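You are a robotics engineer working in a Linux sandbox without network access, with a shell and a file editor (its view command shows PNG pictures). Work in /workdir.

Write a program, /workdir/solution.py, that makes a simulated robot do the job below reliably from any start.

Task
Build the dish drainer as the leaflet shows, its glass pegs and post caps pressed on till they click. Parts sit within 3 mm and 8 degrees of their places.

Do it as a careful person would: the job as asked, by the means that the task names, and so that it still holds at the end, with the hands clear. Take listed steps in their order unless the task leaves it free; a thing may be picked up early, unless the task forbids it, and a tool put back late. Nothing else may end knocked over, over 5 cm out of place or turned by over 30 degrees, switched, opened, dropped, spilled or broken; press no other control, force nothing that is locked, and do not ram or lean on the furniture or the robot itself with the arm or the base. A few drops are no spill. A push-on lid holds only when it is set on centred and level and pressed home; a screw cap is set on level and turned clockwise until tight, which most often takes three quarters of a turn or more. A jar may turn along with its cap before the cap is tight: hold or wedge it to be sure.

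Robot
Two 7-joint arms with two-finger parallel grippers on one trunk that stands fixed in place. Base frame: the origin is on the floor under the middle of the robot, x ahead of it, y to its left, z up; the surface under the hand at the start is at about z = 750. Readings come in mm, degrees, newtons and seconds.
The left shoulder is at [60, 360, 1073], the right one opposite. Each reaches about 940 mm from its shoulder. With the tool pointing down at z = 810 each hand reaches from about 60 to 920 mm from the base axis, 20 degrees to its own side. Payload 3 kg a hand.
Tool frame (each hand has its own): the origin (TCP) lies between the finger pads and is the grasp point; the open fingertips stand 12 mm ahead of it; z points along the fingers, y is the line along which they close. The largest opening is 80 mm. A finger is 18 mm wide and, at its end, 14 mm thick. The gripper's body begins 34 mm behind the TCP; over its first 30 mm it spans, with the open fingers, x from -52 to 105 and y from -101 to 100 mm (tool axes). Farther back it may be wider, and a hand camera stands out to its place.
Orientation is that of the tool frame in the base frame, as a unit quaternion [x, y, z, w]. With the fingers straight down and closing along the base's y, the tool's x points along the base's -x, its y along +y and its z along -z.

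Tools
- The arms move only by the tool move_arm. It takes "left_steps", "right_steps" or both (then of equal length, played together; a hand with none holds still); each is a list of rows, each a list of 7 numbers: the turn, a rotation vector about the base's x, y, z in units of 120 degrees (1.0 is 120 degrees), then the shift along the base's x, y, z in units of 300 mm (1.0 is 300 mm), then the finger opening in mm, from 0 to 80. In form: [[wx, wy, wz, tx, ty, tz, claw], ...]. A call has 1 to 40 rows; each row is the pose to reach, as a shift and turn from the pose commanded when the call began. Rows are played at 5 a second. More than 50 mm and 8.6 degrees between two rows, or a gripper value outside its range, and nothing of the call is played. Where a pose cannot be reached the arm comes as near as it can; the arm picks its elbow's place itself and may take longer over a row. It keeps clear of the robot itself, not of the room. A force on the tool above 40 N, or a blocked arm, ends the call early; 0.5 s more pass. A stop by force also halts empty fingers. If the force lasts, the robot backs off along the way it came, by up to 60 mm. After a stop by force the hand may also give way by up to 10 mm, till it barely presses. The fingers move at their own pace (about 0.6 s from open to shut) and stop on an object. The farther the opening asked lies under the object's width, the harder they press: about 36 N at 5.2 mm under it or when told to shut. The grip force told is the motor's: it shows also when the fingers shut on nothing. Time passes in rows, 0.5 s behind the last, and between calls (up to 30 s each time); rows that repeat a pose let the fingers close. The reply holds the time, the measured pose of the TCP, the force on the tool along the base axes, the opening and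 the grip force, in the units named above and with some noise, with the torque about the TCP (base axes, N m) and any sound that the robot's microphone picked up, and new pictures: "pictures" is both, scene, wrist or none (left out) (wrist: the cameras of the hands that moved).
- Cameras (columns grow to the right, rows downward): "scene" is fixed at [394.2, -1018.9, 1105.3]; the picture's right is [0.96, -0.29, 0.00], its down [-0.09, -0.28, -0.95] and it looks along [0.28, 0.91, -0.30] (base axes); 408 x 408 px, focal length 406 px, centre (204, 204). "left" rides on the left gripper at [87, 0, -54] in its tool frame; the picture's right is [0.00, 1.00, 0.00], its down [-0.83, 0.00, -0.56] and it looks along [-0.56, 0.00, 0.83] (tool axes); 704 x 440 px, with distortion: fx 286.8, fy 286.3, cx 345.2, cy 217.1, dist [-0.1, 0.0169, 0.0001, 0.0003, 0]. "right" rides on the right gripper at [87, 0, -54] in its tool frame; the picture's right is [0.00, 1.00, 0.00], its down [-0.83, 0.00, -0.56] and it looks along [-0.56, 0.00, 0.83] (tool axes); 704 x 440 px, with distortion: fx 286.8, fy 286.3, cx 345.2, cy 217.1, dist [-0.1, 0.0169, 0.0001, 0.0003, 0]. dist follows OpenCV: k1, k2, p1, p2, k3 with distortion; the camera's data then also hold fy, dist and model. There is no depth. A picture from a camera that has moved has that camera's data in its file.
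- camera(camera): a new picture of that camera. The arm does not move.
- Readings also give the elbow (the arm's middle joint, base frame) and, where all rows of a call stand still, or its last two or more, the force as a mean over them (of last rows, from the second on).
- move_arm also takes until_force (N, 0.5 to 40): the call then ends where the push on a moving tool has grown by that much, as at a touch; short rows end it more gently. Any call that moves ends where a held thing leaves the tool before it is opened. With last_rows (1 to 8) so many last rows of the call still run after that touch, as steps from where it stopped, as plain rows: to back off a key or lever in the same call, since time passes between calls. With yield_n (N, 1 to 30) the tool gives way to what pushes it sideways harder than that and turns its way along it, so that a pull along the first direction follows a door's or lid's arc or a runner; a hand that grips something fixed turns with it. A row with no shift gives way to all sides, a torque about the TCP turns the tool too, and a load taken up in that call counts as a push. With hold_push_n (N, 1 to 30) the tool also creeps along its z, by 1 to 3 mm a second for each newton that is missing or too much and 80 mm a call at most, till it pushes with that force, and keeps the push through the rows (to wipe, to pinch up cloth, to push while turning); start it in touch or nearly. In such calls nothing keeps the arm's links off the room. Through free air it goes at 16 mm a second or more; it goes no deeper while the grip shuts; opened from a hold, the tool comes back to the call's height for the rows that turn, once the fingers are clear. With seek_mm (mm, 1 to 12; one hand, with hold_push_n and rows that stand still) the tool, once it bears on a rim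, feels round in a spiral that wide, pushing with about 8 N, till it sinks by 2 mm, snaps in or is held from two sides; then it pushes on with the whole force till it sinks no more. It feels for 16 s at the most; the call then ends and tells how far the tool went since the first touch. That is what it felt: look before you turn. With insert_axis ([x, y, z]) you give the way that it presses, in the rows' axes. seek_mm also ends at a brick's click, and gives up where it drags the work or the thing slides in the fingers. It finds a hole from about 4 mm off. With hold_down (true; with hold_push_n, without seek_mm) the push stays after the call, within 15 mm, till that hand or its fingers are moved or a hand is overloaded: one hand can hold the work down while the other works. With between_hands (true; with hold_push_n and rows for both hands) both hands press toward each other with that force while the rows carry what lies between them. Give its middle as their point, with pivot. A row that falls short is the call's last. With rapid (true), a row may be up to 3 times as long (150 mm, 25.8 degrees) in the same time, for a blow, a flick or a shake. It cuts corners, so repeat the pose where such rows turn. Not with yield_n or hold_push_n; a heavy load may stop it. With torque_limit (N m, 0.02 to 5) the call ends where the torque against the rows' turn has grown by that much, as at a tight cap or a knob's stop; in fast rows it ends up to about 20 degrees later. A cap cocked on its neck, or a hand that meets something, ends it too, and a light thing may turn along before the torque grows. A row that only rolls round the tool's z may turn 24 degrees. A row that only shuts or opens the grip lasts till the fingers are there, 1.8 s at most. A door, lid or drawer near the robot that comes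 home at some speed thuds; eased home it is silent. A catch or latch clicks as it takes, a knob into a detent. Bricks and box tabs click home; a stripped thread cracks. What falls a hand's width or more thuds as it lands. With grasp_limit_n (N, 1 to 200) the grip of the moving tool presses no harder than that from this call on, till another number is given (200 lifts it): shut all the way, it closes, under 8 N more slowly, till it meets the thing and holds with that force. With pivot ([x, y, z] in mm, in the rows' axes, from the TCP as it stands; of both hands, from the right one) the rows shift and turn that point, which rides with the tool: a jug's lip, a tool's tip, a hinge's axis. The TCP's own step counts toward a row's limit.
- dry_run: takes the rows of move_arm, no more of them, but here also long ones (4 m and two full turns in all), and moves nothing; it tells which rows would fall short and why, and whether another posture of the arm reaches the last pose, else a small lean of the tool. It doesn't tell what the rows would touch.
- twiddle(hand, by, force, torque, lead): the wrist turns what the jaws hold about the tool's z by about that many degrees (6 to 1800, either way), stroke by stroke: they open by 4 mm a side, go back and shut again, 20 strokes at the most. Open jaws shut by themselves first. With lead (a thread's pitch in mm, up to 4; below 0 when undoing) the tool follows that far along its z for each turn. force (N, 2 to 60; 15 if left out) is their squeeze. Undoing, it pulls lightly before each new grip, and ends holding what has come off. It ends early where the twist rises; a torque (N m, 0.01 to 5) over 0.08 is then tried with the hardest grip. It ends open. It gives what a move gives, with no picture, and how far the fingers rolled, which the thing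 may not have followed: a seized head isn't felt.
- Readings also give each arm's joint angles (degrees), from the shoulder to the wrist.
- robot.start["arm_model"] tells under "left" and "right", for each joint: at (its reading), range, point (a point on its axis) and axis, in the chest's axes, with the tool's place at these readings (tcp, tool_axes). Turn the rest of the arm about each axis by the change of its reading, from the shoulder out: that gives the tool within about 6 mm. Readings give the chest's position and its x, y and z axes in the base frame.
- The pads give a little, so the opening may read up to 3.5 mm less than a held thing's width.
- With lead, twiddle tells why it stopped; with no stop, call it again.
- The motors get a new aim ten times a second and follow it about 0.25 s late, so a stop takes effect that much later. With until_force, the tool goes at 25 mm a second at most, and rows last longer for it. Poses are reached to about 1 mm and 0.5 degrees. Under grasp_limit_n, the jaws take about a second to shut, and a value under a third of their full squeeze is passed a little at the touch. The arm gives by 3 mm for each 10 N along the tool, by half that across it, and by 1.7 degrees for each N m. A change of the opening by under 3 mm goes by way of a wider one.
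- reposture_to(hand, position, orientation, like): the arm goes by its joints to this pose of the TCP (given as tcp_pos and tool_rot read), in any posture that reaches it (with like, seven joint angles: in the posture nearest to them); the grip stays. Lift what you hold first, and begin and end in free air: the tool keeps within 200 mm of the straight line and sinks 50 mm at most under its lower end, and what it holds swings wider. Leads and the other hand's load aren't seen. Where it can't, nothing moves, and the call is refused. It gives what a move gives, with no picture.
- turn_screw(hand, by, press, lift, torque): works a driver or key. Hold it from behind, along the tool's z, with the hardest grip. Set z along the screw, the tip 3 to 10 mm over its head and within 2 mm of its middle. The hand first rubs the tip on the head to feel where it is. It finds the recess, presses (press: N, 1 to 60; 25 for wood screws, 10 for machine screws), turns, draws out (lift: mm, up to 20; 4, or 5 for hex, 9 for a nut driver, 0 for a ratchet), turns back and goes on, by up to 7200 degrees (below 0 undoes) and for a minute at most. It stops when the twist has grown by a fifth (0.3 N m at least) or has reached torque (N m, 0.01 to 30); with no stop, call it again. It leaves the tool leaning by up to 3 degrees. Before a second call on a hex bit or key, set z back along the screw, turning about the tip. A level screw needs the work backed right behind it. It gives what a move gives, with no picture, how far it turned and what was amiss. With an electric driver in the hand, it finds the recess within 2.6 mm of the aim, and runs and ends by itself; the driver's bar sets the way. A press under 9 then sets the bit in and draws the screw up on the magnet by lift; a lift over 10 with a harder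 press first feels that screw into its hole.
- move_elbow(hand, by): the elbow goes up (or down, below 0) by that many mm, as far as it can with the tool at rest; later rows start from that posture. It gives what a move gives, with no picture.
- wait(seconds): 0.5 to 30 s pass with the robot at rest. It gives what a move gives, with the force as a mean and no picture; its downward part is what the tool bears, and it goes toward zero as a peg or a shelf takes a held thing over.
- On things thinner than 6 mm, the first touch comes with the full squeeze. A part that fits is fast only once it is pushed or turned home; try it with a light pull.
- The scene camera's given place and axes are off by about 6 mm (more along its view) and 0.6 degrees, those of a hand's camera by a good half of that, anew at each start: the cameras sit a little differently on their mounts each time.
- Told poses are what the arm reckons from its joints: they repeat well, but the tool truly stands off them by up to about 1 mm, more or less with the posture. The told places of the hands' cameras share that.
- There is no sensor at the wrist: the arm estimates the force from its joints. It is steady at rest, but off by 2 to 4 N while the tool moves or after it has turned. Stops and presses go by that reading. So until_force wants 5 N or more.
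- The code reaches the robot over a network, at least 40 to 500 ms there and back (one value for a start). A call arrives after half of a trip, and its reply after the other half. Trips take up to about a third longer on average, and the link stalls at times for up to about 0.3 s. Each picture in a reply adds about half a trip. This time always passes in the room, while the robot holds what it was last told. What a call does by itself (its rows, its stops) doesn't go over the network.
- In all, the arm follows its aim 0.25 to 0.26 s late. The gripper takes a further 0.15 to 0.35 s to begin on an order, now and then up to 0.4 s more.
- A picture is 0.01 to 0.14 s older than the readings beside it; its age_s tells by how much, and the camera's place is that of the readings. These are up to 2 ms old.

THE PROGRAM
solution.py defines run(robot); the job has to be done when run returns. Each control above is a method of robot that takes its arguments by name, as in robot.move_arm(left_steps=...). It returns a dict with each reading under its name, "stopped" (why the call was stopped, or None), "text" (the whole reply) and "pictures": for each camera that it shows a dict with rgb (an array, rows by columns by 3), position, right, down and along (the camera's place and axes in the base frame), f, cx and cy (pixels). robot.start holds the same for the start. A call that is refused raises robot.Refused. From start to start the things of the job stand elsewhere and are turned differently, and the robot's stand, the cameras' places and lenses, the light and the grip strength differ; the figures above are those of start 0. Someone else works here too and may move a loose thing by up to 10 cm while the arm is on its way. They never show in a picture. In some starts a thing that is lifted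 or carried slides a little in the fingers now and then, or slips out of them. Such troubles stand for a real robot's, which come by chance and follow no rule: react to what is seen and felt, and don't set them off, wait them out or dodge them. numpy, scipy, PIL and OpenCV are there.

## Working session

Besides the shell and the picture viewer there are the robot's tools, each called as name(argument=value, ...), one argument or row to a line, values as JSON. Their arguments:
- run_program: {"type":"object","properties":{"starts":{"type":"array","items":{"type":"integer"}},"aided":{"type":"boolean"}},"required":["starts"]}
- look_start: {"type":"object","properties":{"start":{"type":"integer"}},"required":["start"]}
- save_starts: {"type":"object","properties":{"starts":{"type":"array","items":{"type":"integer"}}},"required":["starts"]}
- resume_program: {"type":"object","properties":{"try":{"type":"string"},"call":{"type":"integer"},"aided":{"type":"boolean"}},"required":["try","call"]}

Start 0 reads:
clock: 0.0
left_tcp_pos: [562.9, 192.9, 1015.8]
left_tool_rot: [0.0, 1.0, 0.0, 0.0]
left_force: [0.0, 0.0, 0.0]
left_torque: [0.0, 0.0, 0.0]
left_gripper_width: 80.0
left_gripper_force: 0.1
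left_joint angles: [12.8, 0.6, 5.6, 126.5, -0.1, 53.0, 18.5]
left_elbow: [141.1, 332.9, 1388.1]
right_tcp_pos: [531.6, -263.2, 1060.0]
right_tool_rot: [0.0, 1.0, 0.001, -0.001]
right_force: [0.0, 0.0, 0.0]
right_torque: [0.0, 0.0, 0.0]
right_gripper_width: 80.0
right_gripper_force: 0.0
right_joint angles: [6.3, -10.5, 5.1, 132.2, 1.3, 58.4, 10.6]
right_elbow: [82.1, -350.0, 1399.0]
chest position: [0.2, -0.1, 1072.9]
chest axes: [[1.0, 0.0, 0.0], [0.0, 1.0, 0.0], [0.0, 0.0, 1.0]]
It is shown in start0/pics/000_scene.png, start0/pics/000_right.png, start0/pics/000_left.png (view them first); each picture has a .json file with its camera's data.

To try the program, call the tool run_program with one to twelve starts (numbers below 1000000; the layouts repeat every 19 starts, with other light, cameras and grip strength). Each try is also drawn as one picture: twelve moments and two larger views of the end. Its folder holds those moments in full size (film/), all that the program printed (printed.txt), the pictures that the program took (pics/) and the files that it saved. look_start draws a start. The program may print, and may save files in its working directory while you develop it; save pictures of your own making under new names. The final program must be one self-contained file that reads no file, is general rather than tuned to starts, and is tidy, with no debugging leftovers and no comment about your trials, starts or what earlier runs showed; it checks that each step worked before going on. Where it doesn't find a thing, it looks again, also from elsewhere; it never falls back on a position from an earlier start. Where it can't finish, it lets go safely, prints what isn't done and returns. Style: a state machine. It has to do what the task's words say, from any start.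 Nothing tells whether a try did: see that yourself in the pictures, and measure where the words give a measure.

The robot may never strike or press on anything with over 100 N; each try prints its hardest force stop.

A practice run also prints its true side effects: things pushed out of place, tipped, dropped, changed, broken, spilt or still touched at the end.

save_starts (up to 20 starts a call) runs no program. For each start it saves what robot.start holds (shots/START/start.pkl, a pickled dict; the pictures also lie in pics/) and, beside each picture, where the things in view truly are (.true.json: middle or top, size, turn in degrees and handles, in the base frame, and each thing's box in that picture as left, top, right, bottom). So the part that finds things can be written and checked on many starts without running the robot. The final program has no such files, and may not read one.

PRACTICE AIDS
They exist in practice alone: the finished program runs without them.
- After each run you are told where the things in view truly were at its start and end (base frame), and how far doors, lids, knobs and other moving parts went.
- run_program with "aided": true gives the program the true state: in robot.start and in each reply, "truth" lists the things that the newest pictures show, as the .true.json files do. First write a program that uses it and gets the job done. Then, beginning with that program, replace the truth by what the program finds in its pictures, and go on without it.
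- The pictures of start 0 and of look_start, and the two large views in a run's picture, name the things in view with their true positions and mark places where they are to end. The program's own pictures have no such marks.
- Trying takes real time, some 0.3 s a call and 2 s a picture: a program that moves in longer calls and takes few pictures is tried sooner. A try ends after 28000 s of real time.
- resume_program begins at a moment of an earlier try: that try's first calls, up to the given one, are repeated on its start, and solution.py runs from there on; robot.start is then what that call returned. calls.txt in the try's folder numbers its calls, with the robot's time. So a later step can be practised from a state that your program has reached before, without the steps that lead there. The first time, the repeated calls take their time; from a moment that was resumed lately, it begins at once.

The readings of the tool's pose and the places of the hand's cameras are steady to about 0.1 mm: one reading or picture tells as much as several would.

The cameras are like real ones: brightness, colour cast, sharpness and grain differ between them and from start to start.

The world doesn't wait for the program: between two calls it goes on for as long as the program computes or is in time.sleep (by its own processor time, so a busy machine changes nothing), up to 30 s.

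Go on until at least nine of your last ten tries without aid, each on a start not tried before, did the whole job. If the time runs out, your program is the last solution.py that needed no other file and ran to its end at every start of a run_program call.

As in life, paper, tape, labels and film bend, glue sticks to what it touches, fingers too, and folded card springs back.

```bash
cd /workdir; ls -laR . | head -50; cat start0/pics/*.json; nproc; python3 -c "import cv2,scipy,numpy;print(cv2.__version__,scipy.__version__,numpy.__version__)"
```

```text
.:
total 16
drwxr-xr-x  4 agent agent 4096 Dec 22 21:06 .
drwxr-xr-x 22 root  root  4096 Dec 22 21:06 ..
drwxr-xr-x  2 agent agent 4096 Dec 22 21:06 pics
drwxr-xr-x  3 agent agent 4096 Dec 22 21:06 start0

./pics:
total 8
drwxr-xr-x 2 agent agent 4096 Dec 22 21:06 .
drwxr-xr-x 4 agent agent 4096 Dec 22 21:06 ..

./start0:
total 12
drwxr-xr-x 3 agent agent 4096 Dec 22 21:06 .
drwxr-xr-x 4 agent agent 4096 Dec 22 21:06 ..
drwxr-xr-x 2 agent agent 4096 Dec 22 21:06 pics

./start0/pics:
total 1108
drwxr-xr-x 2 agent agent   4096 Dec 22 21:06 .
drwxr-xr-x 3 agent agent   4096 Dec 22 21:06 ..
-rw-r--r-- 1 agent agent    265 Jan  1  1970 000_left.json
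-rw-r--r-- 1 agent agent 437630 Jan  1  1970 000_left.png
-rw-r--r-- 1 agent agent    264 Jan  1  1970 000_right.json
-rw-r--r-- 1 agent agent 406378 Jan  1  1970 000_right.png
-rw-r--r-- 1 agent agent    198 Jan  1  1970 000_scene.json
-rw-r--r-- 1 agent agent 264313 Jan  1  1970 000_scene.png
{"position": [476.5, 192.2, 1069.1], "right": [0.001, 1.0, 0.0014], "down": [0.827, -0.0017, 0.5622], "along": [0.5622, 0.0006, -0.827], "f": 286.8, "cx": 345.2, "cy": 217.1, "fy": 286.3, "dist": [-0.1, 0.0169, 0.0001, 0.0003, 0], "model": "radial", "age_s": 0.035}{"position": [444.3, -263.6, 1114.0], "right": [0.0022, 1.0, 0.004], "down": [0.8278, -0.004, 0.561], "along": [0.561, 0.002, -0.8278], "f": 286.8, "cx": 345.2, "cy": 217.1, "fy": 286.3, "dist": [-0.1, 0.0169, 0.0001, 0.0003, 0], "model": "radial", "age_s": 0.047}{"position": [394.2, -1018.9, 1105.3], "right": [0.9568, -0.2906, 0.0], "down": [-0.0863, -0.2843, -0.9549], "along": [0.2775, 0.9136, -0.2971], "f": 406.3, "cx": 204.0, "cy": 204.0, "age_s": 0.064}2
4.12.0 1.16.1 2.3.5
```

View /workdir/start0/pics/000_scene.png

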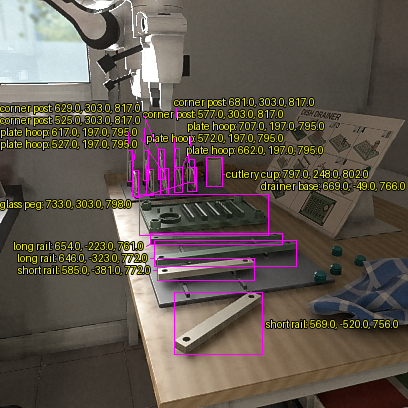

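View /workdir/start0/pics/000_right.png

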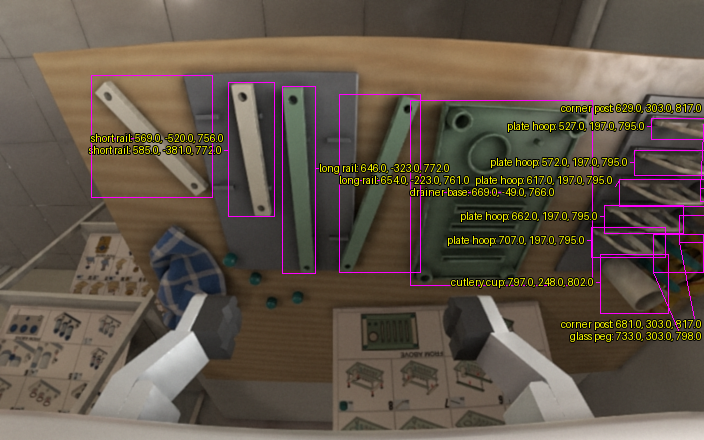

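View /workdir/start0/pics/000_left.png

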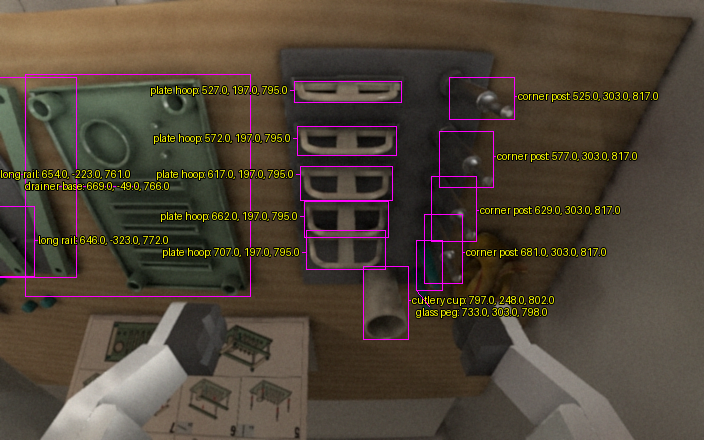

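save_starts(
  starts=[0,1,2,3,4,5,6,7,8,9,10,11,12,13,14,15,16,17,18],
)

```text
shots/0: start.pkl, pics/000_scene.true.json, pics/000_right.true.json, pics/000_left.true.json
shots/1: start.pkl, pics/000_scene.true.json, pics/000_right.true.json, pics/000_left.true.json
shots/2: start.pkl, pics/000_scene.true.json, pics/000_right.true.json, pics/000_left.true.json
shots/3: start.pkl, pics/000_scene.true.json, pics/000_right.true.json, pics/000_left.true.json
shots/4: start.pkl, pics/000_scene.true.json, pics/000_right.true.json, pics/000_left.true.json
shots/5: start.pkl, pics/000_scene.true.json, pics/000_right.true.json, pics/000_left.true.json
shots/6: start.pkl, pics/000_scene.true.json, pics/000_right.true.json, pics/000_left.true.json
shots/7: start.pkl, pics/000_scene.true.json, pics/000_right.true.json, pics/000_left.true.json
shots/8: start.pkl, pics/000_scene.true.json, pics/000_right.true.json, pics/000_left.true.json
shots/9: start.pkl, pics/000_scene.true.json, pics/000_right.true.json, pics/000_left.true.json
shots/10: start.pkl, pics/000_scene.true.json, pics/000_right.true.json, pics/000_left.true.json
shots/11: start.pkl, pics/000_scene.true.json, pics/000_right.true.json, pics/000_left.true.json
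shots/12: start.pkl, pics/000_scene.true.json, pics/000_right.true.json, pics/000_left.true.json
shots/13: start.pkl, pics/000_scene.true.json, pics/000_right.true.json, pics/000_left.true.json
shots/14: start.pkl, pics/000_scene.true.json, pics/000_right.true.json, pics/000_left.true.json
shots/15: start.pkl, pics/000_scene.true.json, pics/000_right.true.json, pics/000_left.true.json
shots/16: start.pkl, pics/000_scene.true.json, pics/000_right.true.json, pics/000_left.true.json
shots/17: start.pkl, pics/000_scene.true.json, pics/000_right.true.json, pics/000_left.true.json
shots/18: start.pkl, pics/000_scene.true.json, pics/000_right.true.json, pics/000_left.true.json
```

look_start(
  start=1,
)

```text
clock: 0.0
left_tcp_pos: [511.8, 347.5, 1084.7]
left_tool_rot: [-0.001, 1.0, 0.0, 0.0]
left_force: [0.0, 0.0, 0.0]
left_torque: [0.0, 0.0, 0.0]
left_gripper_width: 80.2
left_gripper_force: 0.0
left_joint angles: [1.0, -17.0, 0.6, 135.1, 0.2, 62.0, 1.5]
left_elbow: [45.9, 359.1, 1399.1]
right_tcp_pos: [647.8, -195.9, 1022.1]
right_tool_rot: [-0.003, 1.0, 0.0, 0.001]
right_force: [0.0, 0.0, 0.0]
right_torque: [0.0, 0.0, 0.0]
right_gripper_width: 80.2
right_gripper_force: 0.0
right_joint angles: [11.5, 13.2, 4.4, 108.8, -1.2, 58.0, 16.2]
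right_elbow: [208.0, -322.9, 1362.0]
chest position: [0.2, 0.1, 1072.9]
chest axes: [[1.0, 0.0004, 0.0], [-0.0004, 1.0, 0.0], [0.0, 0.0, 1.0]]
pictures: runs/002_start1/pics/000_scene.png, runs/002_start1/pics/000_right.png, runs/002_start1/pics/000_left.png
```

```bash
cd /workdir; ls shots/0/pics; for c in scene right left; do echo $c; python3 -c "
import json
d=json.load(open('shots/0/pics/000_$c.true.json'))
print(type(d))
for x in (d if isinstance(d,list) else d.items()): print(x)
"; done; python3 -c "
import pickle
d=pickle.load(open('shots/0/start.pkl','rb'))
for k,v in d.items():
    if k!='pictures': print(k,':',v)
print({k:(list(v.keys())) for k,v in d['pictures'].items()})
"
```

```text
000_left.json
000_left.png
000_left.true.json
000_right.json
000_right.png
000_right.true.json
000_scene.json
000_scene.png
000_scene.true.json
scene
<class 'dict'>
('time_s', 0.0)
('things', [{'name': 'drainer base', 'centre': [669.0, -49.0, 766.0], 'size': [300.0, 190.0, 32.0], 'yaw': 179.0, 'tilt': 0, 'foot_top_z': [750.0, 782.0], 'box': [139, 194, 268, 235]}, {'name': 'plate hoop', 'centre': [527.0, 197.0, 795.0], 'size': [6.0, 100.0, 74.0], 'yaw': 0.0, 'tilt': 0, 'foot_top_z': [758.0, 832.0], 'box': [132, 170, 138, 196]}, {'name': 'plate hoop', 'centre': [572.0, 197.0, 795.0], 'size': [6.0, 100.0, 74.0], 'yaw': 0.0, 'tilt': 0, 'foot_top_z': [758.0, 832.0], 'box': [146, 169, 153, 195]}, {'name': 'plate hoop', 'centre': [617.0, 197.0, 795.0], 'size': [6.0, 100.0, 74.0], 'yaw': 0.0, 'tilt': 0, 'foot_top_z': [758.0, 832.0], 'box': [160, 168, 168, 194]}, {'name': 'plate hoop', 'centre': [662.0, 197.0, 795.0], 'size': [6.0, 100.0, 74.0], 'yaw': 0.0, 'tilt': 0, 'foot_top_z': [758.0, 832.0], 'box': [174, 167, 182, 192]}, {'name': 'plate hoop', 'centre': [707.0, 197.0, 795.0], 'size':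 [6.0, 100.0, 74.0], 'yaw': 0.0, 'tilt': 0, 'foot_top_z': [758.0, 832.0], 'box': [187, 167, 196, 191]}, {'name': 'cutlery cup', 'centre': [797.0, 248.0, 802.0], 'size': [55.0, 55.0, 88.0], 'yaw': -2.0, 'tilt': 0, 'foot_top_z': [758.0, 846.0], 'box': [206, 157, 222, 186]}, {'name': 'corner post', 'centre': [525.0, 303.0, 817.0], 'size': [16.0, 16.0, 119.0], 'yaw': 90.0, 'tilt': 0, 'foot_top_z': [758.0, 877.0], 'box': [127, 150, 132, 181]}, {'name': 'corner post', 'centre': [577.0, 303.0, 817.0], 'size': [16.0, 16.0, 119.0], 'yaw': 90.0, 'tilt': 0, 'foot_top_z': [758.0, 877.0], 'box': [143, 150, 148, 180]}, {'name': 'corner post', 'centre': [629.0, 303.0, 817.0], 'size': [16.0, 16.0, 119.0], 'yaw': 90.0, 'tilt': 0, 'foot_top_z': [758.0, 877.0], 'box': [158, 149, 164, 179]}, {'name': 'corner post', 'centre': [681.0, 303.0, 817.0], 'size': [16.0, 16.0, 119.0], 'yaw': 90.0, 'tilt': 0, 'foot_top_z': [758.0, 877.0], 'box': [174, 148, 179, 169]}, {'name': 'long rail', 'centre': [654.0, -223.0, 761.0], 'size': [290.0, 22.0, 12.0], 'yaw': 164.0, 'tilt': 6, 'foot_top_z': [750.0, 772.0], 'box': [150, 233, 282, 244]}, {'name': 'short rail', 'centre': [585.0, -381.0, 772.0], 'size': [22.0, 178.0, 12.0], 'yaw': -91.0, 'tilt': 0, 'foot_top_z': [766.0, 778.0], 'box': [157, 258, 254, 280]}, {'name': 'long rail', 'centre': [646.0, -323.0, 772.0], 'size': [290.0, 22.0, 12.0], 'yaw': -1.0, 'tilt': 0, 'foot_top_z': [766.0, 778.0], 'box': [154, 240, 296, 266]}, {'name': 'short rail', 'centre': [569.0, -520.0, 756.0], 'size': [22.0, 178.0, 12.0], 'yaw': 122.0, 'tilt': 0, 'foot_top_z': [750.0, 762.0], 'box': [174, 292, 262, 354]}, {'name': 'glass peg', 'centre': [733.0, 303.0, 798.0], 'size': [16.0, 16.0, 80.0], 'yaw': 90.0, 'tilt': 0, 'foot_top_z': [758.0, 838.0], 'box': [189, 159, 194, 182]}])
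right
<class 'dict'>
('time_s', 0.0)
('things', [{'name': 'drainer base', 'centre': [669.0, -49.0, 766.0], 'size': [300.0, 190.0, 32.0], 'yaw': 179.0, 'tilt': 0, 'foot_top_z': [750.0, 782.0], 'box': [410, 100, 592, 285]}, {'name': 'plate hoop', 'centre': [527.0, 197.0, 795.0], 'size': [6.0, 100.0, 74.0], 'yaw': 0.0, 'tilt': 0, 'foot_top_z': [758.0, 832.0], 'box': [651, 118, 709, 139]}, {'name': 'plate hoop', 'centre': [572.0, 197.0, 795.0], 'size': [6.0, 100.0, 74.0], 'yaw': 0.0, 'tilt': 0, 'foot_top_z': [758.0, 832.0], 'box': [634, 150, 709, 175]}, {'name': 'plate hoop', 'centre': [617.0, 197.0, 795.0], 'size': [6.0, 100.0, 74.0], 'yaw': 0.0, 'tilt': 0, 'foot_top_z': [758.0, 832.0], 'box': [619, 179, 705, 206]}, {'name': 'plate hoop', 'centre': [662.0, 197.0, 795.0], 'size': [6.0, 100.0, 74.0], 'yaw': 0.0, 'tilt': 0, 'foot_top_z': [758.0, 832.0], 'box': [604, 205, 683, 233]}, {'name': 'plate hoop', 'centre': [707.0, 197.0, 795.0], 'size': [6.0, 100.0, 74.0], 'yaw': 0.0, 'tilt': 0, 'foot_top_z': [758.0, 832.0], 'box': [591, 227, 665, 257]}, {'name': 'cutlery cup', 'centre': [797.0, 248.0, 802.0], 'size': [55.0, 55.0, 88.0], 'yaw': -2.0, 'tilt': 0, 'foot_top_z': [758.0, 846.0], 'box': [600, 254, 668, 313]}, {'name': 'corner post', 'centre': [525.0, 303.0, 817.0], 'size': [16.0, 16.0, 119.0], 'yaw': 90.0, 'tilt': 0, 'foot_top_z': [758.0, 877.0]}, {'name': 'corner post', 'centre': [577.0, 303.0, 817.0], 'size': [16.0, 16.0, 119.0], 'yaw': 90.0, 'tilt': 0, 'foot_top_z': [758.0, 877.0]}, {'name': 'corner post', 'centre': [629.0, 303.0, 817.0], 'size': [16.0, 16.0, 119.0], 'yaw': 90.0, 'tilt': 0, 'foot_top_z': [758.0, 877.0], 'box': [700, 188, 710, 201]}, {'name': 'corner post', 'centre': [681.0, 303.0, 817.0], 'size': [16.0, 16.0, 119.0], 'yaw': 90.0, 'tilt': 0, 'foot_top_z':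 [758.0, 877.0], 'box': [679, 215, 710, 242]}, {'name': 'long rail', 'centre': [654.0, -223.0, 761.0], 'size': [290.0, 22.0, 12.0], 'yaw': 164.0, 'tilt': 6, 'foot_top_z': [750.0, 772.0], 'box': [339, 94, 420, 272]}, {'name': 'short rail', 'centre': [585.0, -381.0, 772.0], 'size': [22.0, 178.0, 12.0], 'yaw': -91.0, 'tilt': 0, 'foot_top_z': [766.0, 778.0], 'box': [228, 82, 274, 216]}, {'name': 'long rail', 'centre': [646.0, -323.0, 772.0], 'size': [290.0, 22.0, 12.0], 'yaw': -1.0, 'tilt': 0, 'foot_top_z': [766.0, 778.0], 'box': [282, 86, 315, 273]}, {'name': 'short rail', 'centre': [569.0, -520.0, 756.0], 'size': [22.0, 178.0, 12.0], 'yaw': 122.0, 'tilt': 0, 'foot_top_z': [750.0, 762.0], 'box': [91, 75, 212, 197]}, {'name': 'glass peg', 'centre': [733.0, 303.0, 798.0], 'size': [16.0, 16.0, 80.0], 'yaw': 90.0, 'tilt': 0, 'foot_top_z': [758.0, 838.0], 'box': [653, 234, 703, 272]}])
left
<class 'dict'>
('time_s', 0.0)
('things', [{'name': 'drainer base', 'centre': [669.0, -49.0, 766.0], 'size': [300.0, 190.0, 32.0], 'yaw': 179.0, 'tilt': 0, 'foot_top_z': [750.0, 782.0], 'box': [25, 74, 250, 296]}, {'name': 'plate hoop', 'centre': [527.0, 197.0, 795.0], 'size': [6.0, 100.0, 74.0], 'yaw': 0.0, 'tilt': 0, 'foot_top_z': [758.0, 832.0], 'box': [294, 81, 401, 102]}, {'name': 'plate hoop', 'centre': [572.0, 197.0, 795.0], 'size': [6.0, 100.0, 74.0], 'yaw': 0.0, 'tilt': 0, 'foot_top_z': [758.0, 832.0], 'box': [297, 126, 396, 155]}, {'name': 'plate hoop', 'centre': [617.0, 197.0, 795.0], 'size': [6.0, 100.0, 74.0], 'yaw': 0.0, 'tilt': 0, 'foot_top_z': [758.0, 832.0], 'box': [300, 166, 392, 200]}, {'name': 'plate hoop', 'centre': [662.0, 197.0, 795.0], 'size': [6.0, 100.0, 74.0], 'yaw': 0.0, 'tilt': 0, 'foot_top_z': [758.0, 832.0], 'box': [304, 201, 388, 237]}, {'name': 'plate hoop', 'centre':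 [707.0, 197.0, 795.0], 'size': [6.0, 100.0, 74.0], 'yaw': 0.0, 'tilt': 0, 'foot_top_z': [758.0, 832.0], 'box': [306, 230, 385, 269]}, {'name': 'cutlery cup', 'centre': [797.0, 248.0, 802.0], 'size': [55.0, 55.0, 88.0], 'yaw': -2.0, 'tilt': 0, 'foot_top_z': [758.0, 846.0], 'box': [363, 266, 408, 339]}, {'name': 'corner post', 'centre': [525.0, 303.0, 817.0], 'size': [16.0, 16.0, 119.0], 'yaw': 90.0, 'tilt': 0, 'foot_top_z': [758.0, 877.0], 'box': [449, 77, 514, 119]}, {'name': 'corner post', 'centre': [577.0, 303.0, 817.0], 'size': [16.0, 16.0, 119.0], 'yaw': 90.0, 'tilt': 0, 'foot_top_z': [758.0, 877.0], 'box': [439, 131, 493, 187]}, {'name': 'corner post', 'centre': [629.0, 303.0, 817.0], 'size': [16.0, 16.0, 119.0], 'yaw': 90.0, 'tilt': 0, 'foot_top_z': [758.0, 877.0], 'box': [431, 176, 476, 241]}, {'name': 'corner post', 'centre': [681.0, 303.0, 817.0], 'size': [16.0, 16.0, 119.0], 'yaw': 90.0, 'tilt': 0, 'foot_top_z': [758.0, 877.0], 'box': [424, 214, 462, 283]}, {'name': 'long rail', 'centre': [654.0, -223.0, 761.0], 'size': [290.0, 22.0, 12.0], 'yaw': 164.0, 'tilt': 6, 'foot_top_z': [750.0, 772.0], 'box': [-18, 77, 76, 277]}, {'name': 'short rail', 'centre': [585.0, -381.0, 772.0], 'size': [22.0, 178.0, 12.0], 'yaw': -91.0, 'tilt': 0, 'foot_top_z': [766.0, 778.0]}, {'name': 'long rail', 'centre': [646.0, -323.0, 772.0], 'size': [290.0, 22.0, 12.0], 'yaw': -1.0, 'tilt': 0, 'foot_top_z': [766.0, 778.0], 'box': [-18, 206, 34, 276]}, {'name': 'short rail', 'centre': [569.0, -520.0, 756.0], 'size': [22.0, 178.0, 12.0], 'yaw': 122.0, 'tilt': 0, 'foot_top_z': [750.0, 762.0]}, {'name': 'glass peg', 'centre': [733.0, 303.0, 798.0], 'size': [16.0, 16.0, 80.0], 'yaw': 90.0, 'tilt': 0, 'foot_top_z': [758.0, 838.0], 'box': [416, 240, 442, 290]}])
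stopped : None
text : clock: 0.0
left_tcp_pos: [562.9, 192.9, 1015.8]
left_tool_rot: [0.0, 1.0, 0.0, 0.0]
left_force: [0.0, 0.0, 0.0]
left_torque: [0.0, 0.0, 0.0]
left_gripper_width: 80.0
left_gripper_force: 0.1
left_joint angles: [12.8, 0.6, 5.6, 126.5, -0.1, 53.0, 18.5]
left_elbow: [141.1, 332.9, 1388.1]
right_tcp_pos: [531.6, -263.2, 1060.0]
right_tool_rot: [0.0, 1.0, 0.001, -0.001]
right_force: [0.0, 0.0, 0.0]
right_torque: [0.0, 0.0, 0.0]
right_gripper_width: 80.0
right_gripper_force: 0.0
right_joint angles: [6.3, -10.5, 5.1, 132.2, 1.3, 58.4, 10.6]
right_elbow: [82.1, -350.0, 1399.0]
chest position: [0.2, -0.1, 1072.9]
chest axes: [[1.0, 0.0, 0.0], [0.0, 1.0, 0.0], [0.0, 0.0, 1.0]]
clock : 0.0
left_tcp_pos : [562.9, 192.9, 1015.8]
left_tool_rot : [0.0, 1.0, 0.0, 0.0]
left_force : [0.0, 0.0, 0.0]
left_torque : [0.0, 0.0, 0.0]
left_gripper_width : 80.0
left_gripper_force : 0.1
left_joint angles : [12.8, 0.6, 5.6, 126.5, -0.1, 53.0, 18.5]
left_elbow : [141.1, 332.9, 1388.1]
right_tcp_pos : [531.6, -263.2, 1060.0]
right_tool_rot : [0.0, 1.0, 0.001, -0.001]
right_force : [0.0, 0.0, 0.0]
right_torque : [0.0, 0.0, 0.0]
right_gripper_width : 80.0
right_gripper_force : 0.0
right_joint angles : [6.3, -10.5, 5.1, 132.2, 1.3, 58.4, 10.6]
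right_elbow : [82.1, -350.0, 1399.0]
chest position : [0.2, -0.1, 1072.9]
chest axes : [[1.0, 0.0, 0.0], [0.0, 1.0, 0.0], [0.0, 0.0, 1.0]]
arm_model : {'left': {'at': [12.78, 0.57, 5.63, 126.45, -0.09, 52.97, 18.47], 'range': [[-164.0, 164.0], [-99.0, 99.0], [-164.0, 164.0], [6.0, 174.0], [-164.0, 164.0], [-33.0, 179.0], [-209.0, 119.0]], 'point': [[60.0, 360.0, 0.0], [60.0, 360.0, 0.0], [63.1, 359.3, 316.0], [141.4, 333.3, 315.2], [479.3, 220.6, 149.8], [479.3, 220.6, 149.8], [562.8, 192.8, 42.8]], 'axis': [[0.0, 0.0, -1.0], [0.2212, 0.9752, 0.0], [-0.0098, 0.0022, -1.0], [0.3157, 0.9488, -0.001], [-0.7573, 0.2526, 0.6022], [0.3166, 0.9486, 0.0002], [-0.0001, -0.0002, 1.0]], 'slides': [False, False, False, False, False, False, False], 'tcp': [562.8, 192.8, -57.2], 'tool_axes': [[-1.0, -0.0002, -0.0001], [-0.0002, 1.0, 0.0002], [0.0001, 0.0002, -1.0]]}, 'right': {'at': [6.3, -10.53, 5.06, 132.2, 1.28, 58.37, 10.65], 'range': [[-164.0, 164.0], [-99.0, 99.0], [-164.0, 164.0], [6.0, 174.0], [-164.0, 164.0], [-33.0, 179.0], [-209.0, 119.0]], 'point': [[60.0, -360.0, 0.0], [60.0, -360.0, 0.0], [2.6, -366.3, 310.7], [82.1, -350.2, 325.7], [445.4, -280.0, 194.1], [445.4, -280.0, 194.1], [531.7, -263.6, 87.0]], 'axis': [[0.0, 0.0, 1.0], [-0.1097, 0.994, 0.0], [-0.1817, -0.0201, 0.9831], [-0.1954, 0.9806, -0.0161], [0.836, 0.1579, -0.5255], [-0.1839, 0.9829, 0.0028], [-0.0016, 0.0026, -1.0]], 'slides': [False, False, False, False, False, False, False], 'tcp': [531.6, -263.3, -13.0], 'tool_axes': [[-1.0, 0.0009, 0.0016], [0.0009, 1.0, 0.0026], [-0.0016, 0.0026, -1.0]]}}
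{'scene': ['position', 'right', 'down', 'along', 'f', 'cx', 'cy', 'age_s', 'rgb'], 'right': ['position', 'right', 'down', 'along', 'f', 'cx', 'cy', 'fy', 'dist', 'model', 'age_s', 'rgb'], 'left': ['position', 'right', 'down', 'along', 'f', 'cx', 'cy', 'fy', 'dist', 'model', 'age_s', 'rgb']}
```

View /workdir/runs/002_start1/pics/000_scene.png

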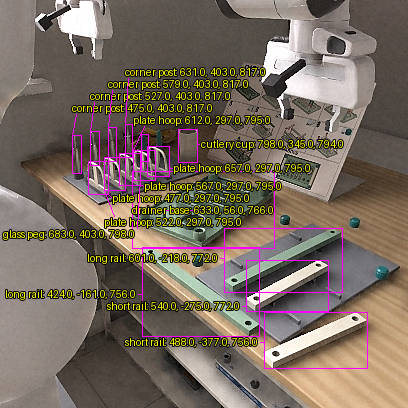

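View /workdir/runs/002_start1/pics/000_right.png

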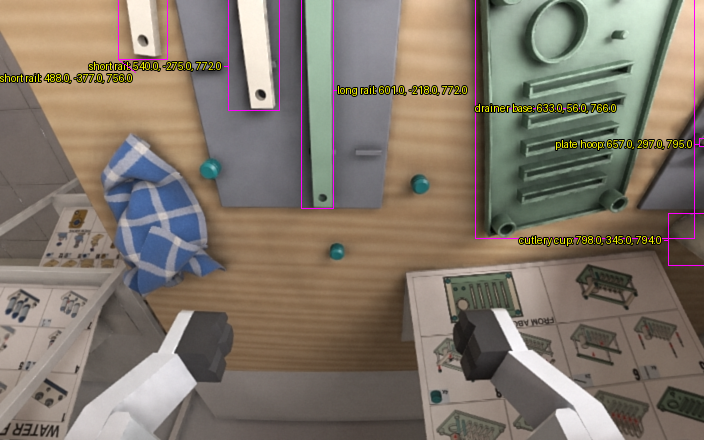

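View /workdir/runs/002_start1/pics/000_left.png

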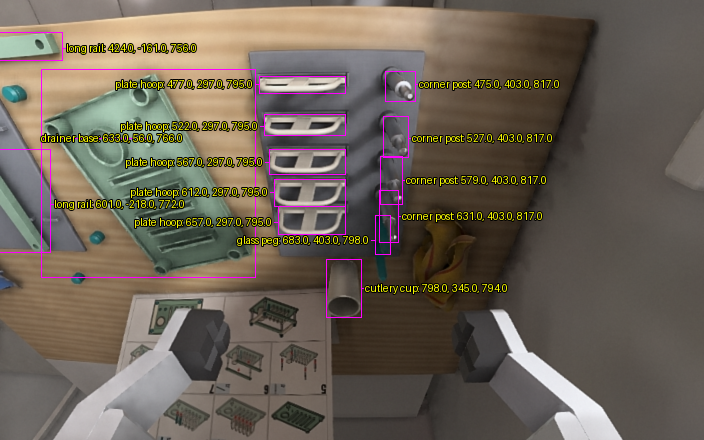

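```bash
cd /workdir; mkdir -p dev view; cat > dev/tab.py <<'E'
import json,pickle
for s in range(19):
    th={}
    for c in ['scene','left','right']:
        for t in json.load(open(f'shots/{s}/pics/000_{c}.true.json'))['things']:
            th[(t['name'],tuple(t['centre']))]=t
    d=pickle.load(open(f'shots/{s}/start.pkl','rb'))
    print('== start',s,d['left_tcp_pos'],d['right_tcp_pos'],d['pictures']['scene']['position'])
    by={}
    for (n,c),t in sorted(th.items()): by.setdefault(n,[]).append(t)
    for n,l in by.items():
        if n in('plate hoop','corner post'):
            print('  ',n,len(l),{tuple(int(v) for v in t['size']) for t in l},[int(v) for v in l[0]['centre']],[int(v) for v in l[-1]['centre']],{t['yaw'] for t in l})
        else:
            print('  ',n,{tuple(int(v) for v in t['size']) for t in l},' '.join('(%d,%d,%d y%d t%d)'%(*t['centre'],t['yaw'],t['tilt']) for t in l))
E
python3 dev/tab.py
python3 - <<'E'
import cv2,numpy as np
for k,rng in enumerate([range(0,6),range(6,12),range(12,19)]):
    rows=[]
    for s in rng:
        a=[cv2.imread(f'/workdir/shots/{s}/pics/000_{c}.png') for c in ['right','left']]
        im=np.hstack(a)
        cv2.putText(im,str(s),(5,25),0,1,(0,255,255),2)
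        rows.append(im[:340])
    cv2.imwrite(f'/workdir/view/m{k}.png',np.vstack(rows))
E
```

```text
== start 0 [562.9, 192.9, 1015.8] [531.6, -263.2, 1060.0] [  394.2 -1018.9  1105.3]
   corner post 4 {(16, 16, 119)} [525, 303, 817] [681, 303, 817] {90.0}
   cutlery cup {(55, 55, 88)} (797,248,802 y-2 t0)
   drainer base {(300, 190, 32)} (669,-49,766 y179 t0)
   glass peg {(16, 16, 80)} (733,303,798 y90 t0)
   long rail {(290, 22, 12)} (646,-323,772 y-1 t0) (654,-223,761 y164 t6)
   plate hoop 5 {(6, 100, 74)} [527, 197, 795] [707, 197, 795] {0.0}
   short rail {(22, 178, 12)} (569,-520,756 y122 t0) (585,-381,772 y-91 t0)
== start 1 [511.8, 347.5, 1084.7] [647.8, -195.9, 1022.1] [  34.3 -661.8 1231.2]
   corner post 4 {(16, 16, 119)} [475, 403, 817] [631, 403, 817] {90.0}
   cutlery cup {(55, 55, 88)} (798,345,794 y-76 t0)
   drainer base {(300, 190, 32)} (633,56,766 y-165 t0)
   glass peg {(16, 16, 80)} (683,403,798 y90 t0)
   long rail {(290, 22, 12)} (424,-161,756 y91 t0) (601,-218,772 y-1 t0)
   plate hoop 5 {(6, 100, 74)} [477, 297, 795] [657, 297, 795] {0.0}
   short rail {(22, 178, 12)} (488,-377,756 y80 t0) (540,-275,772 y-91 t0)
== start 2 [536.3, 230.6, 1071.6] [538.9, -201.7, 1082.8] [ 157.5 -832.2 1130.2]
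   corner post 4 {(16, 16, 119)} [543, 346, 817] [699, 341, 817] {88.0}
   cutlery cup {(55, 55, 88)} (590,438,794 y158 t0)
   drainer base {(300, 190, 32)} (661,-20,766 y14 t0)
   glass peg {(16, 16, 80)} (751,339,798 y88 t0)
   long rail {(290, 22, 12)} (655,-263,772 y0 t0) (655,-211,772 y0 t0)
   plate hoop 5 {(6, 100, 74)} [542, 240, 795] [722, 234, 795] {-2.0}
   short rail {(22, 178, 12)} (536,-444,761 y132 t4) (595,-321,772 y-90 t0)
== start 3 [540.6, 266.7, 1088.3] [587.2, -188.4, 1014.0] [  250.3 -1228.1  1240.6]
   corner post 4 {(16, 16, 119)} [538, 340, 817] [693, 350, 817] {93.0}
   cutlery cup {(55, 55, 88)} (643,458,794 y-90 t0)
   drainer base {(300, 190, 32)} (692,0,766 y-170 t0)
   glass peg {(16, 16, 80)} (745,353,798 y93 t0)
   long rail {(290, 22, 12)} (655,-263,772 y0 t0) (655,-211,772 y0 t0)
   plate hoop 5 {(6, 100, 74)} [546, 234, 795] [726, 245, 795] {3.0}
   short rail {(22, 178, 12)} (546,-428,756 y-102 t0) (580,-310,772 y92 t0)
== start 4 [510.3, 204.5, 1088.4] [481.0, -267.0, 993.7] [  80.6 -906.2 1161.8]
   corner post 4 {(16, 16, 119)} [447, 321, 817] [603, 325, 817] {91.0}
   cutlery cup {(55, 55, 88)} (434,450,794 y174 t0)
   drainer base {(300, 190, 32)} (561,-29,766 y169 t0)
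   glass peg {(16, 16, 80)} (655,326,798 y91 t0)
   long rail {(290, 22, 12)} (538,-254,772 y-3 t0) (541,-202,772 y-3 t0)
   plate hoop 5 {(6, 100, 74)} [452, 215, 795] [632, 219, 795] {1.0}
   short rail {(22, 178, 12)} (473,-363,772 y-93 t0) (497,-473,756 y-133 t0)
== start 5 [486.1, 283.4, 1007.5] [405.9, -61.0, 1083.0] [  109.7 -1126.2  1232.2]
   corner post 4 {(16, 16, 119)} [443, 437, 817] [599, 437, 817] {90.0}
   cutlery cup {(55, 55, 88)} (518,599,794 y-10 t0)
   drainer base {(300, 190, 32)} (580,97,766 y-90 t0)
   glass peg {(16, 16, 80)} (651,437,798 y90 t0)
   long rail {(290, 22, 12)} (405,23,760 y-84 t2) (544,-158,772 y3 t0)
   plate hoop 5 {(6, 100, 74)} [446, 331, 795] [626, 331, 795] {0.0}
   short rail {(22, 178, 12)} (439,-350,756 y59 t0) (488,-219,772 y-87 t0)
== start 6 [565.0, 412.4, 1079.5] [515.6, -123.6, 1099.6] [  142.1 -1123.2  1301. ]
   corner post 4 {(16, 16, 119)} [525, 403, 817] [681, 403, 817] {90.0}
   cutlery cup {(55, 55, 88)} (539,108,794 y-85 t0)
   drainer base {(300, 190, 32)} (707,61,766 y-91 t0)
   glass peg {(16, 16, 80)} (733,403,798 y90 t0)
   long rail {(290, 22, 12)} (655,-213,772 y0 t0) (655,-161,772 y0 t0)
   plate hoop 5 {(6, 100, 74)} [527, 297, 795] [707, 297, 795] {0.0}
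   short rail {(22, 178, 12)} (595,-271,772 y-90 t0) (805,-311,764 y-62 t0)
== start 7 [570.0, 328.4, 1012.6] [645.8, -109.8, 1003.7] [ 117.5 -998.6 1434.2]
   corner post 4 {(16, 16, 119)} [491, 454, 817] [647, 446, 817] {87.0}
   cutlery cup {(55, 55, 88)} (782,215,794 y-23 t0)
   drainer base {(300, 190, 32)} (630,97,766 y-90 t0)
   glass peg {(16, 16, 80)} (699,443,798 y87 t0)
   long rail {(290, 22, 12)} (617,-163,772 y0 t0) (668,-98,772 y180 t0)
   plate hoop 5 {(6, 100, 74)} [488, 348, 795] [667, 338, 795] {-3.0}
   short rail {(22, 178, 12)} (534,-336,756 y101 t0) (557,-222,772 y-90 t0)
== start 8 [398.1, 339.1, 1074.6] [482.7, -48.1, 1027.3] [  118.4 -1047.4  1281.5]
   corner post 4 {(16, 16, 119)} [525, 503, 817] [681, 503, 817] {90.0}
   cutlery cup {(55, 55, 88)} (843,440,797 y-6 t11)
   drainer base {(300, 190, 32)} (673,157,766 y10 t0)
   glass peg {(16, 16, 80)} (733,503,798 y90 t0)
   long rail {(290, 22, 12)} (645,-119,772 y-1 t0) (646,-67,772 y-1 t0)
   plate hoop 5 {(6, 100, 74)} [527, 397, 795] [707, 397, 795] {0.0}
   short rail {(22, 178, 12)} (526,-297,765 y6 t22) (692,-187,769 y77 t3)
== start 9 [377.3, 368.3, 1020.7] [660.8, -144.4, 1054.3] [  -24.1 -1056.8  1134.5]
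   corner post 4 {(16, 16, 119)} [489, 439, 817] [644, 454, 817] {95.0}
   cutlery cup {(55, 55, 88)} (773,399,802 y-126 t0)
   drainer base {(300, 190, 32)} (577,111,766 y2 t0)
   glass peg {(16, 16, 80)} (696,459,798 y95 t0)
   long rail {(290, 22, 12)} (591,-97,772 y0 t0) (624,-166,772 y0 t0)
   plate hoop 5 {(6, 100, 74)} [501, 334, 795] [680, 351, 795] {5.0}
   short rail {(22, 178, 12)} (495,-348,756 y-74 t0) (545,-221,772 y-90 t0)
== start 10 [521.5, 247.8, 1006.8] [472.1, -278.5, 1008.7] [ 275.8 -985.8 1118.8]
   corner post 4 {(16, 16, 119)} [480, 315, 817] [636, 308, 817] {88.0}
   cutlery cup {(55, 55, 88)} (668,73,794 y15 t0)
   drainer base {(300, 190, 32)} (643,-80,766 y177 t0)
   glass peg {(16, 16, 80)} (688,306,798 y88 t0)
   long rail {(290, 22, 12)} (561,-230,761 y-3 t30) (605,-315,772 y-3 t0)
   plate hoop 5 {(6, 100, 74)} [478, 209, 795] [658, 201, 795] {-2.0}
   short rail {(22, 178, 12)} (542,-370,772 y-93 t0) (622,-415,770 y89 t4)
== start 11 [285.0, 714.5, 1093.7] [630.0, -135.3, 1076.7] [ 316.3 -841.8 1125.8]
   corner post 4 {(16, 16, 119)} [532, 494, 817] [687, 496, 817] {91.0}
   cutlery cup {(55, 55, 88)} (868,360,794 y19 t55)
   drainer base {(300, 190, 32)} (683,147,766 y-89 t0)
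   glass peg {(16, 16, 80)} (739,496,798 y91 t0)
   long rail {(290, 22, 12)} (655,-113,772 y0 t0) (655,-61,772 y0 t0)
   plate hoop 5 {(6, 100, 74)} [535, 388, 795] [715, 390, 795] {1.0}
   short rail {(22, 178, 12)} (559,-313,756 y-76 t0) (561,-178,772 y111 t0)
== start 12 [470.5, 387.3, 1097.3] [483.8, -35.6, 1001.7] [    9.5 -1090.   1151.5]
   corner post 4 {(16, 16, 119)} [497, 519, 817] [652, 502, 817] {84.0}
   cutlery cup {(55, 55, 88)} (600,630,776 y-18 t88)
   drainer base {(300, 190, 32)} (630,147,766 y-90 t0)
   glass peg {(16, 16, 80)} (704,496,798 y84 t0)
   long rail {(290, 22, 12)} (605,-61,772 y0 t0) (628,-113,772 y-4 t0)
   plate hoop 5 {(6, 100, 74)} [487, 413, 795] [666, 393, 795] {-6.0}
   short rail {(22, 178, 12)} (479,-245,764 y28 t0) (599,-308,761 y-159 t3)
== start 13 [607.8, 273.6, 1019.1] [581.1, -271.9, 1001.2] [ 104.7 -809.6 1151.2]
   corner post 4 {(16, 16, 119)} [496, 337, 817] [651, 349, 817] {95.0}
   cutlery cup {(55, 55, 88)} (477,88,794 y27 t0)
   drainer base {(300, 190, 32)} (649,-4,766 y-91 t0)
   glass peg {(16, 16, 80)} (703,353,798 y95 t0)
   long rail {(290, 22, 12)} (553,-198,772 y-3 t0) (590,-262,772 y-3 t0)
   plate hoop 5 {(6, 100, 74)} [506, 231, 795] [686, 246, 795] {5.0}
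   short rail {(22, 178, 12)} (493,-421,761 y62 t6) (526,-317,772 y-93 t0)
== start 14 [621.3, 294.0, 1008.7] [525.9, -106.6, 1056.1] [   2.1 -684.5 1313. ]
   corner post 4 {(16, 16, 119)} [533, 344, 817] [689, 343, 817] {90.0}
   cutlery cup {(55, 55, 88)} (570,474,794 y-31 t0)
   drainer base {(300, 190, 32)} (636,5,766 y90 t0)
   glass peg {(16, 16, 80)} (741,343,798 y90 t0)
   long rail {(290, 22, 12)} (634,-253,772 y-2 t0) (636,-201,772 y-2 t0)
   plate hoop 5 {(6, 100, 74)} [535, 238, 795] [715, 237, 795] {0.0}
   short rail {(22, 178, 12)} (577,-459,760 y22 t3) (615,-304,772 y-82 t0)
== start 15 [539.4, 319.9, 1025.2] [565.0, -141.1, 1011.8] [ 433.8 -997.1 1138.8]
   corner post 4 {(16, 16, 119)} [544, 362, 817] [699, 349, 817] {85.0}
   cutlery cup {(55, 55, 88)} (787,269,802 y90 t0)
   drainer base {(300, 190, 32)} (676,-11,766 y-94 t0)
   glass peg {(16, 16, 80)} (751,345,798 y85 t0)
   long rail {(290, 22, 12)} (586,-232,772 y7 t0) (640,-288,772 y0 t0)
   plate hoop 5 {(6, 100, 74)} [537, 256, 795] [716, 242, 795] {-5.0}
   short rail {(22, 178, 12)} (526,-475,766 y-3 t6) (665,-389,770 y66 t4)
== start 16 [567.0, 394.5, 1041.2] [569.1, -215.7, 1027.1] [ 152.  -845.2 1143. ]
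   corner post 4 {(16, 16, 119)} [525, 403, 817] [681, 403, 817] {90.0}
   cutlery cup {(55, 55, 88)} (796,287,802 y-143 t0)
   drainer base {(300, 190, 32)} (698,87,766 y-168 t0)
   glass peg {(16, 16, 80)} (733,403,798 y90 t0)
   long rail {(290, 22, 12)} (655,-161,772 y0 t0) (723,-212,772 y174 t0)
   plate hoop 5 {(6, 100, 74)} [527, 297, 795] [707, 297, 795] {0.0}
   short rail {(22, 178, 12)} (498,-277,764 y-177 t0) (563,-383,762 y-2 t4)
== start 17 [493.1, 309.5, 1023.2] [607.6, -242.7, 1080.0] [  23.5 -858.7 1083.5]
   corner post 4 {(16, 16, 119)} [380, 362, 817] [536, 366, 817] {91.0}
   cutlery cup {(55, 55, 88)} (671,170,794 y87 t0)
   drainer base {(300, 190, 32)} (534,-5,766 y1 t0)
   glass peg {(16, 16, 80)} (588,367,798 y91 t0)
   long rail {(290, 22, 12)} (524,-170,756 y-178 t0) (555,-261,772 y0 t0)
   plate hoop 5 {(6, 100, 74)} [385, 256, 795] [565, 260, 795] {1.0}
   short rail {(22, 178, 12)} (390,-331,772 y102 t10) (435,-434,756 y-99 t0)
== start 18 [442.4, 436.4, 1021.3] [529.6, -92.6, 1070.7] [ 267.5 -798.9 1142.6]
   corner post 4 {(16, 16, 119)} [478, 488, 817] [634, 486, 817] {89.0}
   cutlery cup {(55, 55, 88)} (471,140,794 y143 t0)
   drainer base {(300, 190, 32)} (627,143,766 y-90 t0)
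   glass peg {(16, 16, 80)} (686,486,798 y89 t0)
   long rail {(290, 22, 12)} (595,-109,772 y-4 t0) (598,-57,772 y-4 t0)
   plate hoop 5 {(6, 100, 74)} [479, 382, 795] [659, 380, 795] {-1.0}
   short rail {(22, 178, 12)} (531,-163,772 y-94 t0) (590,-314,764 y-170 t5)
```

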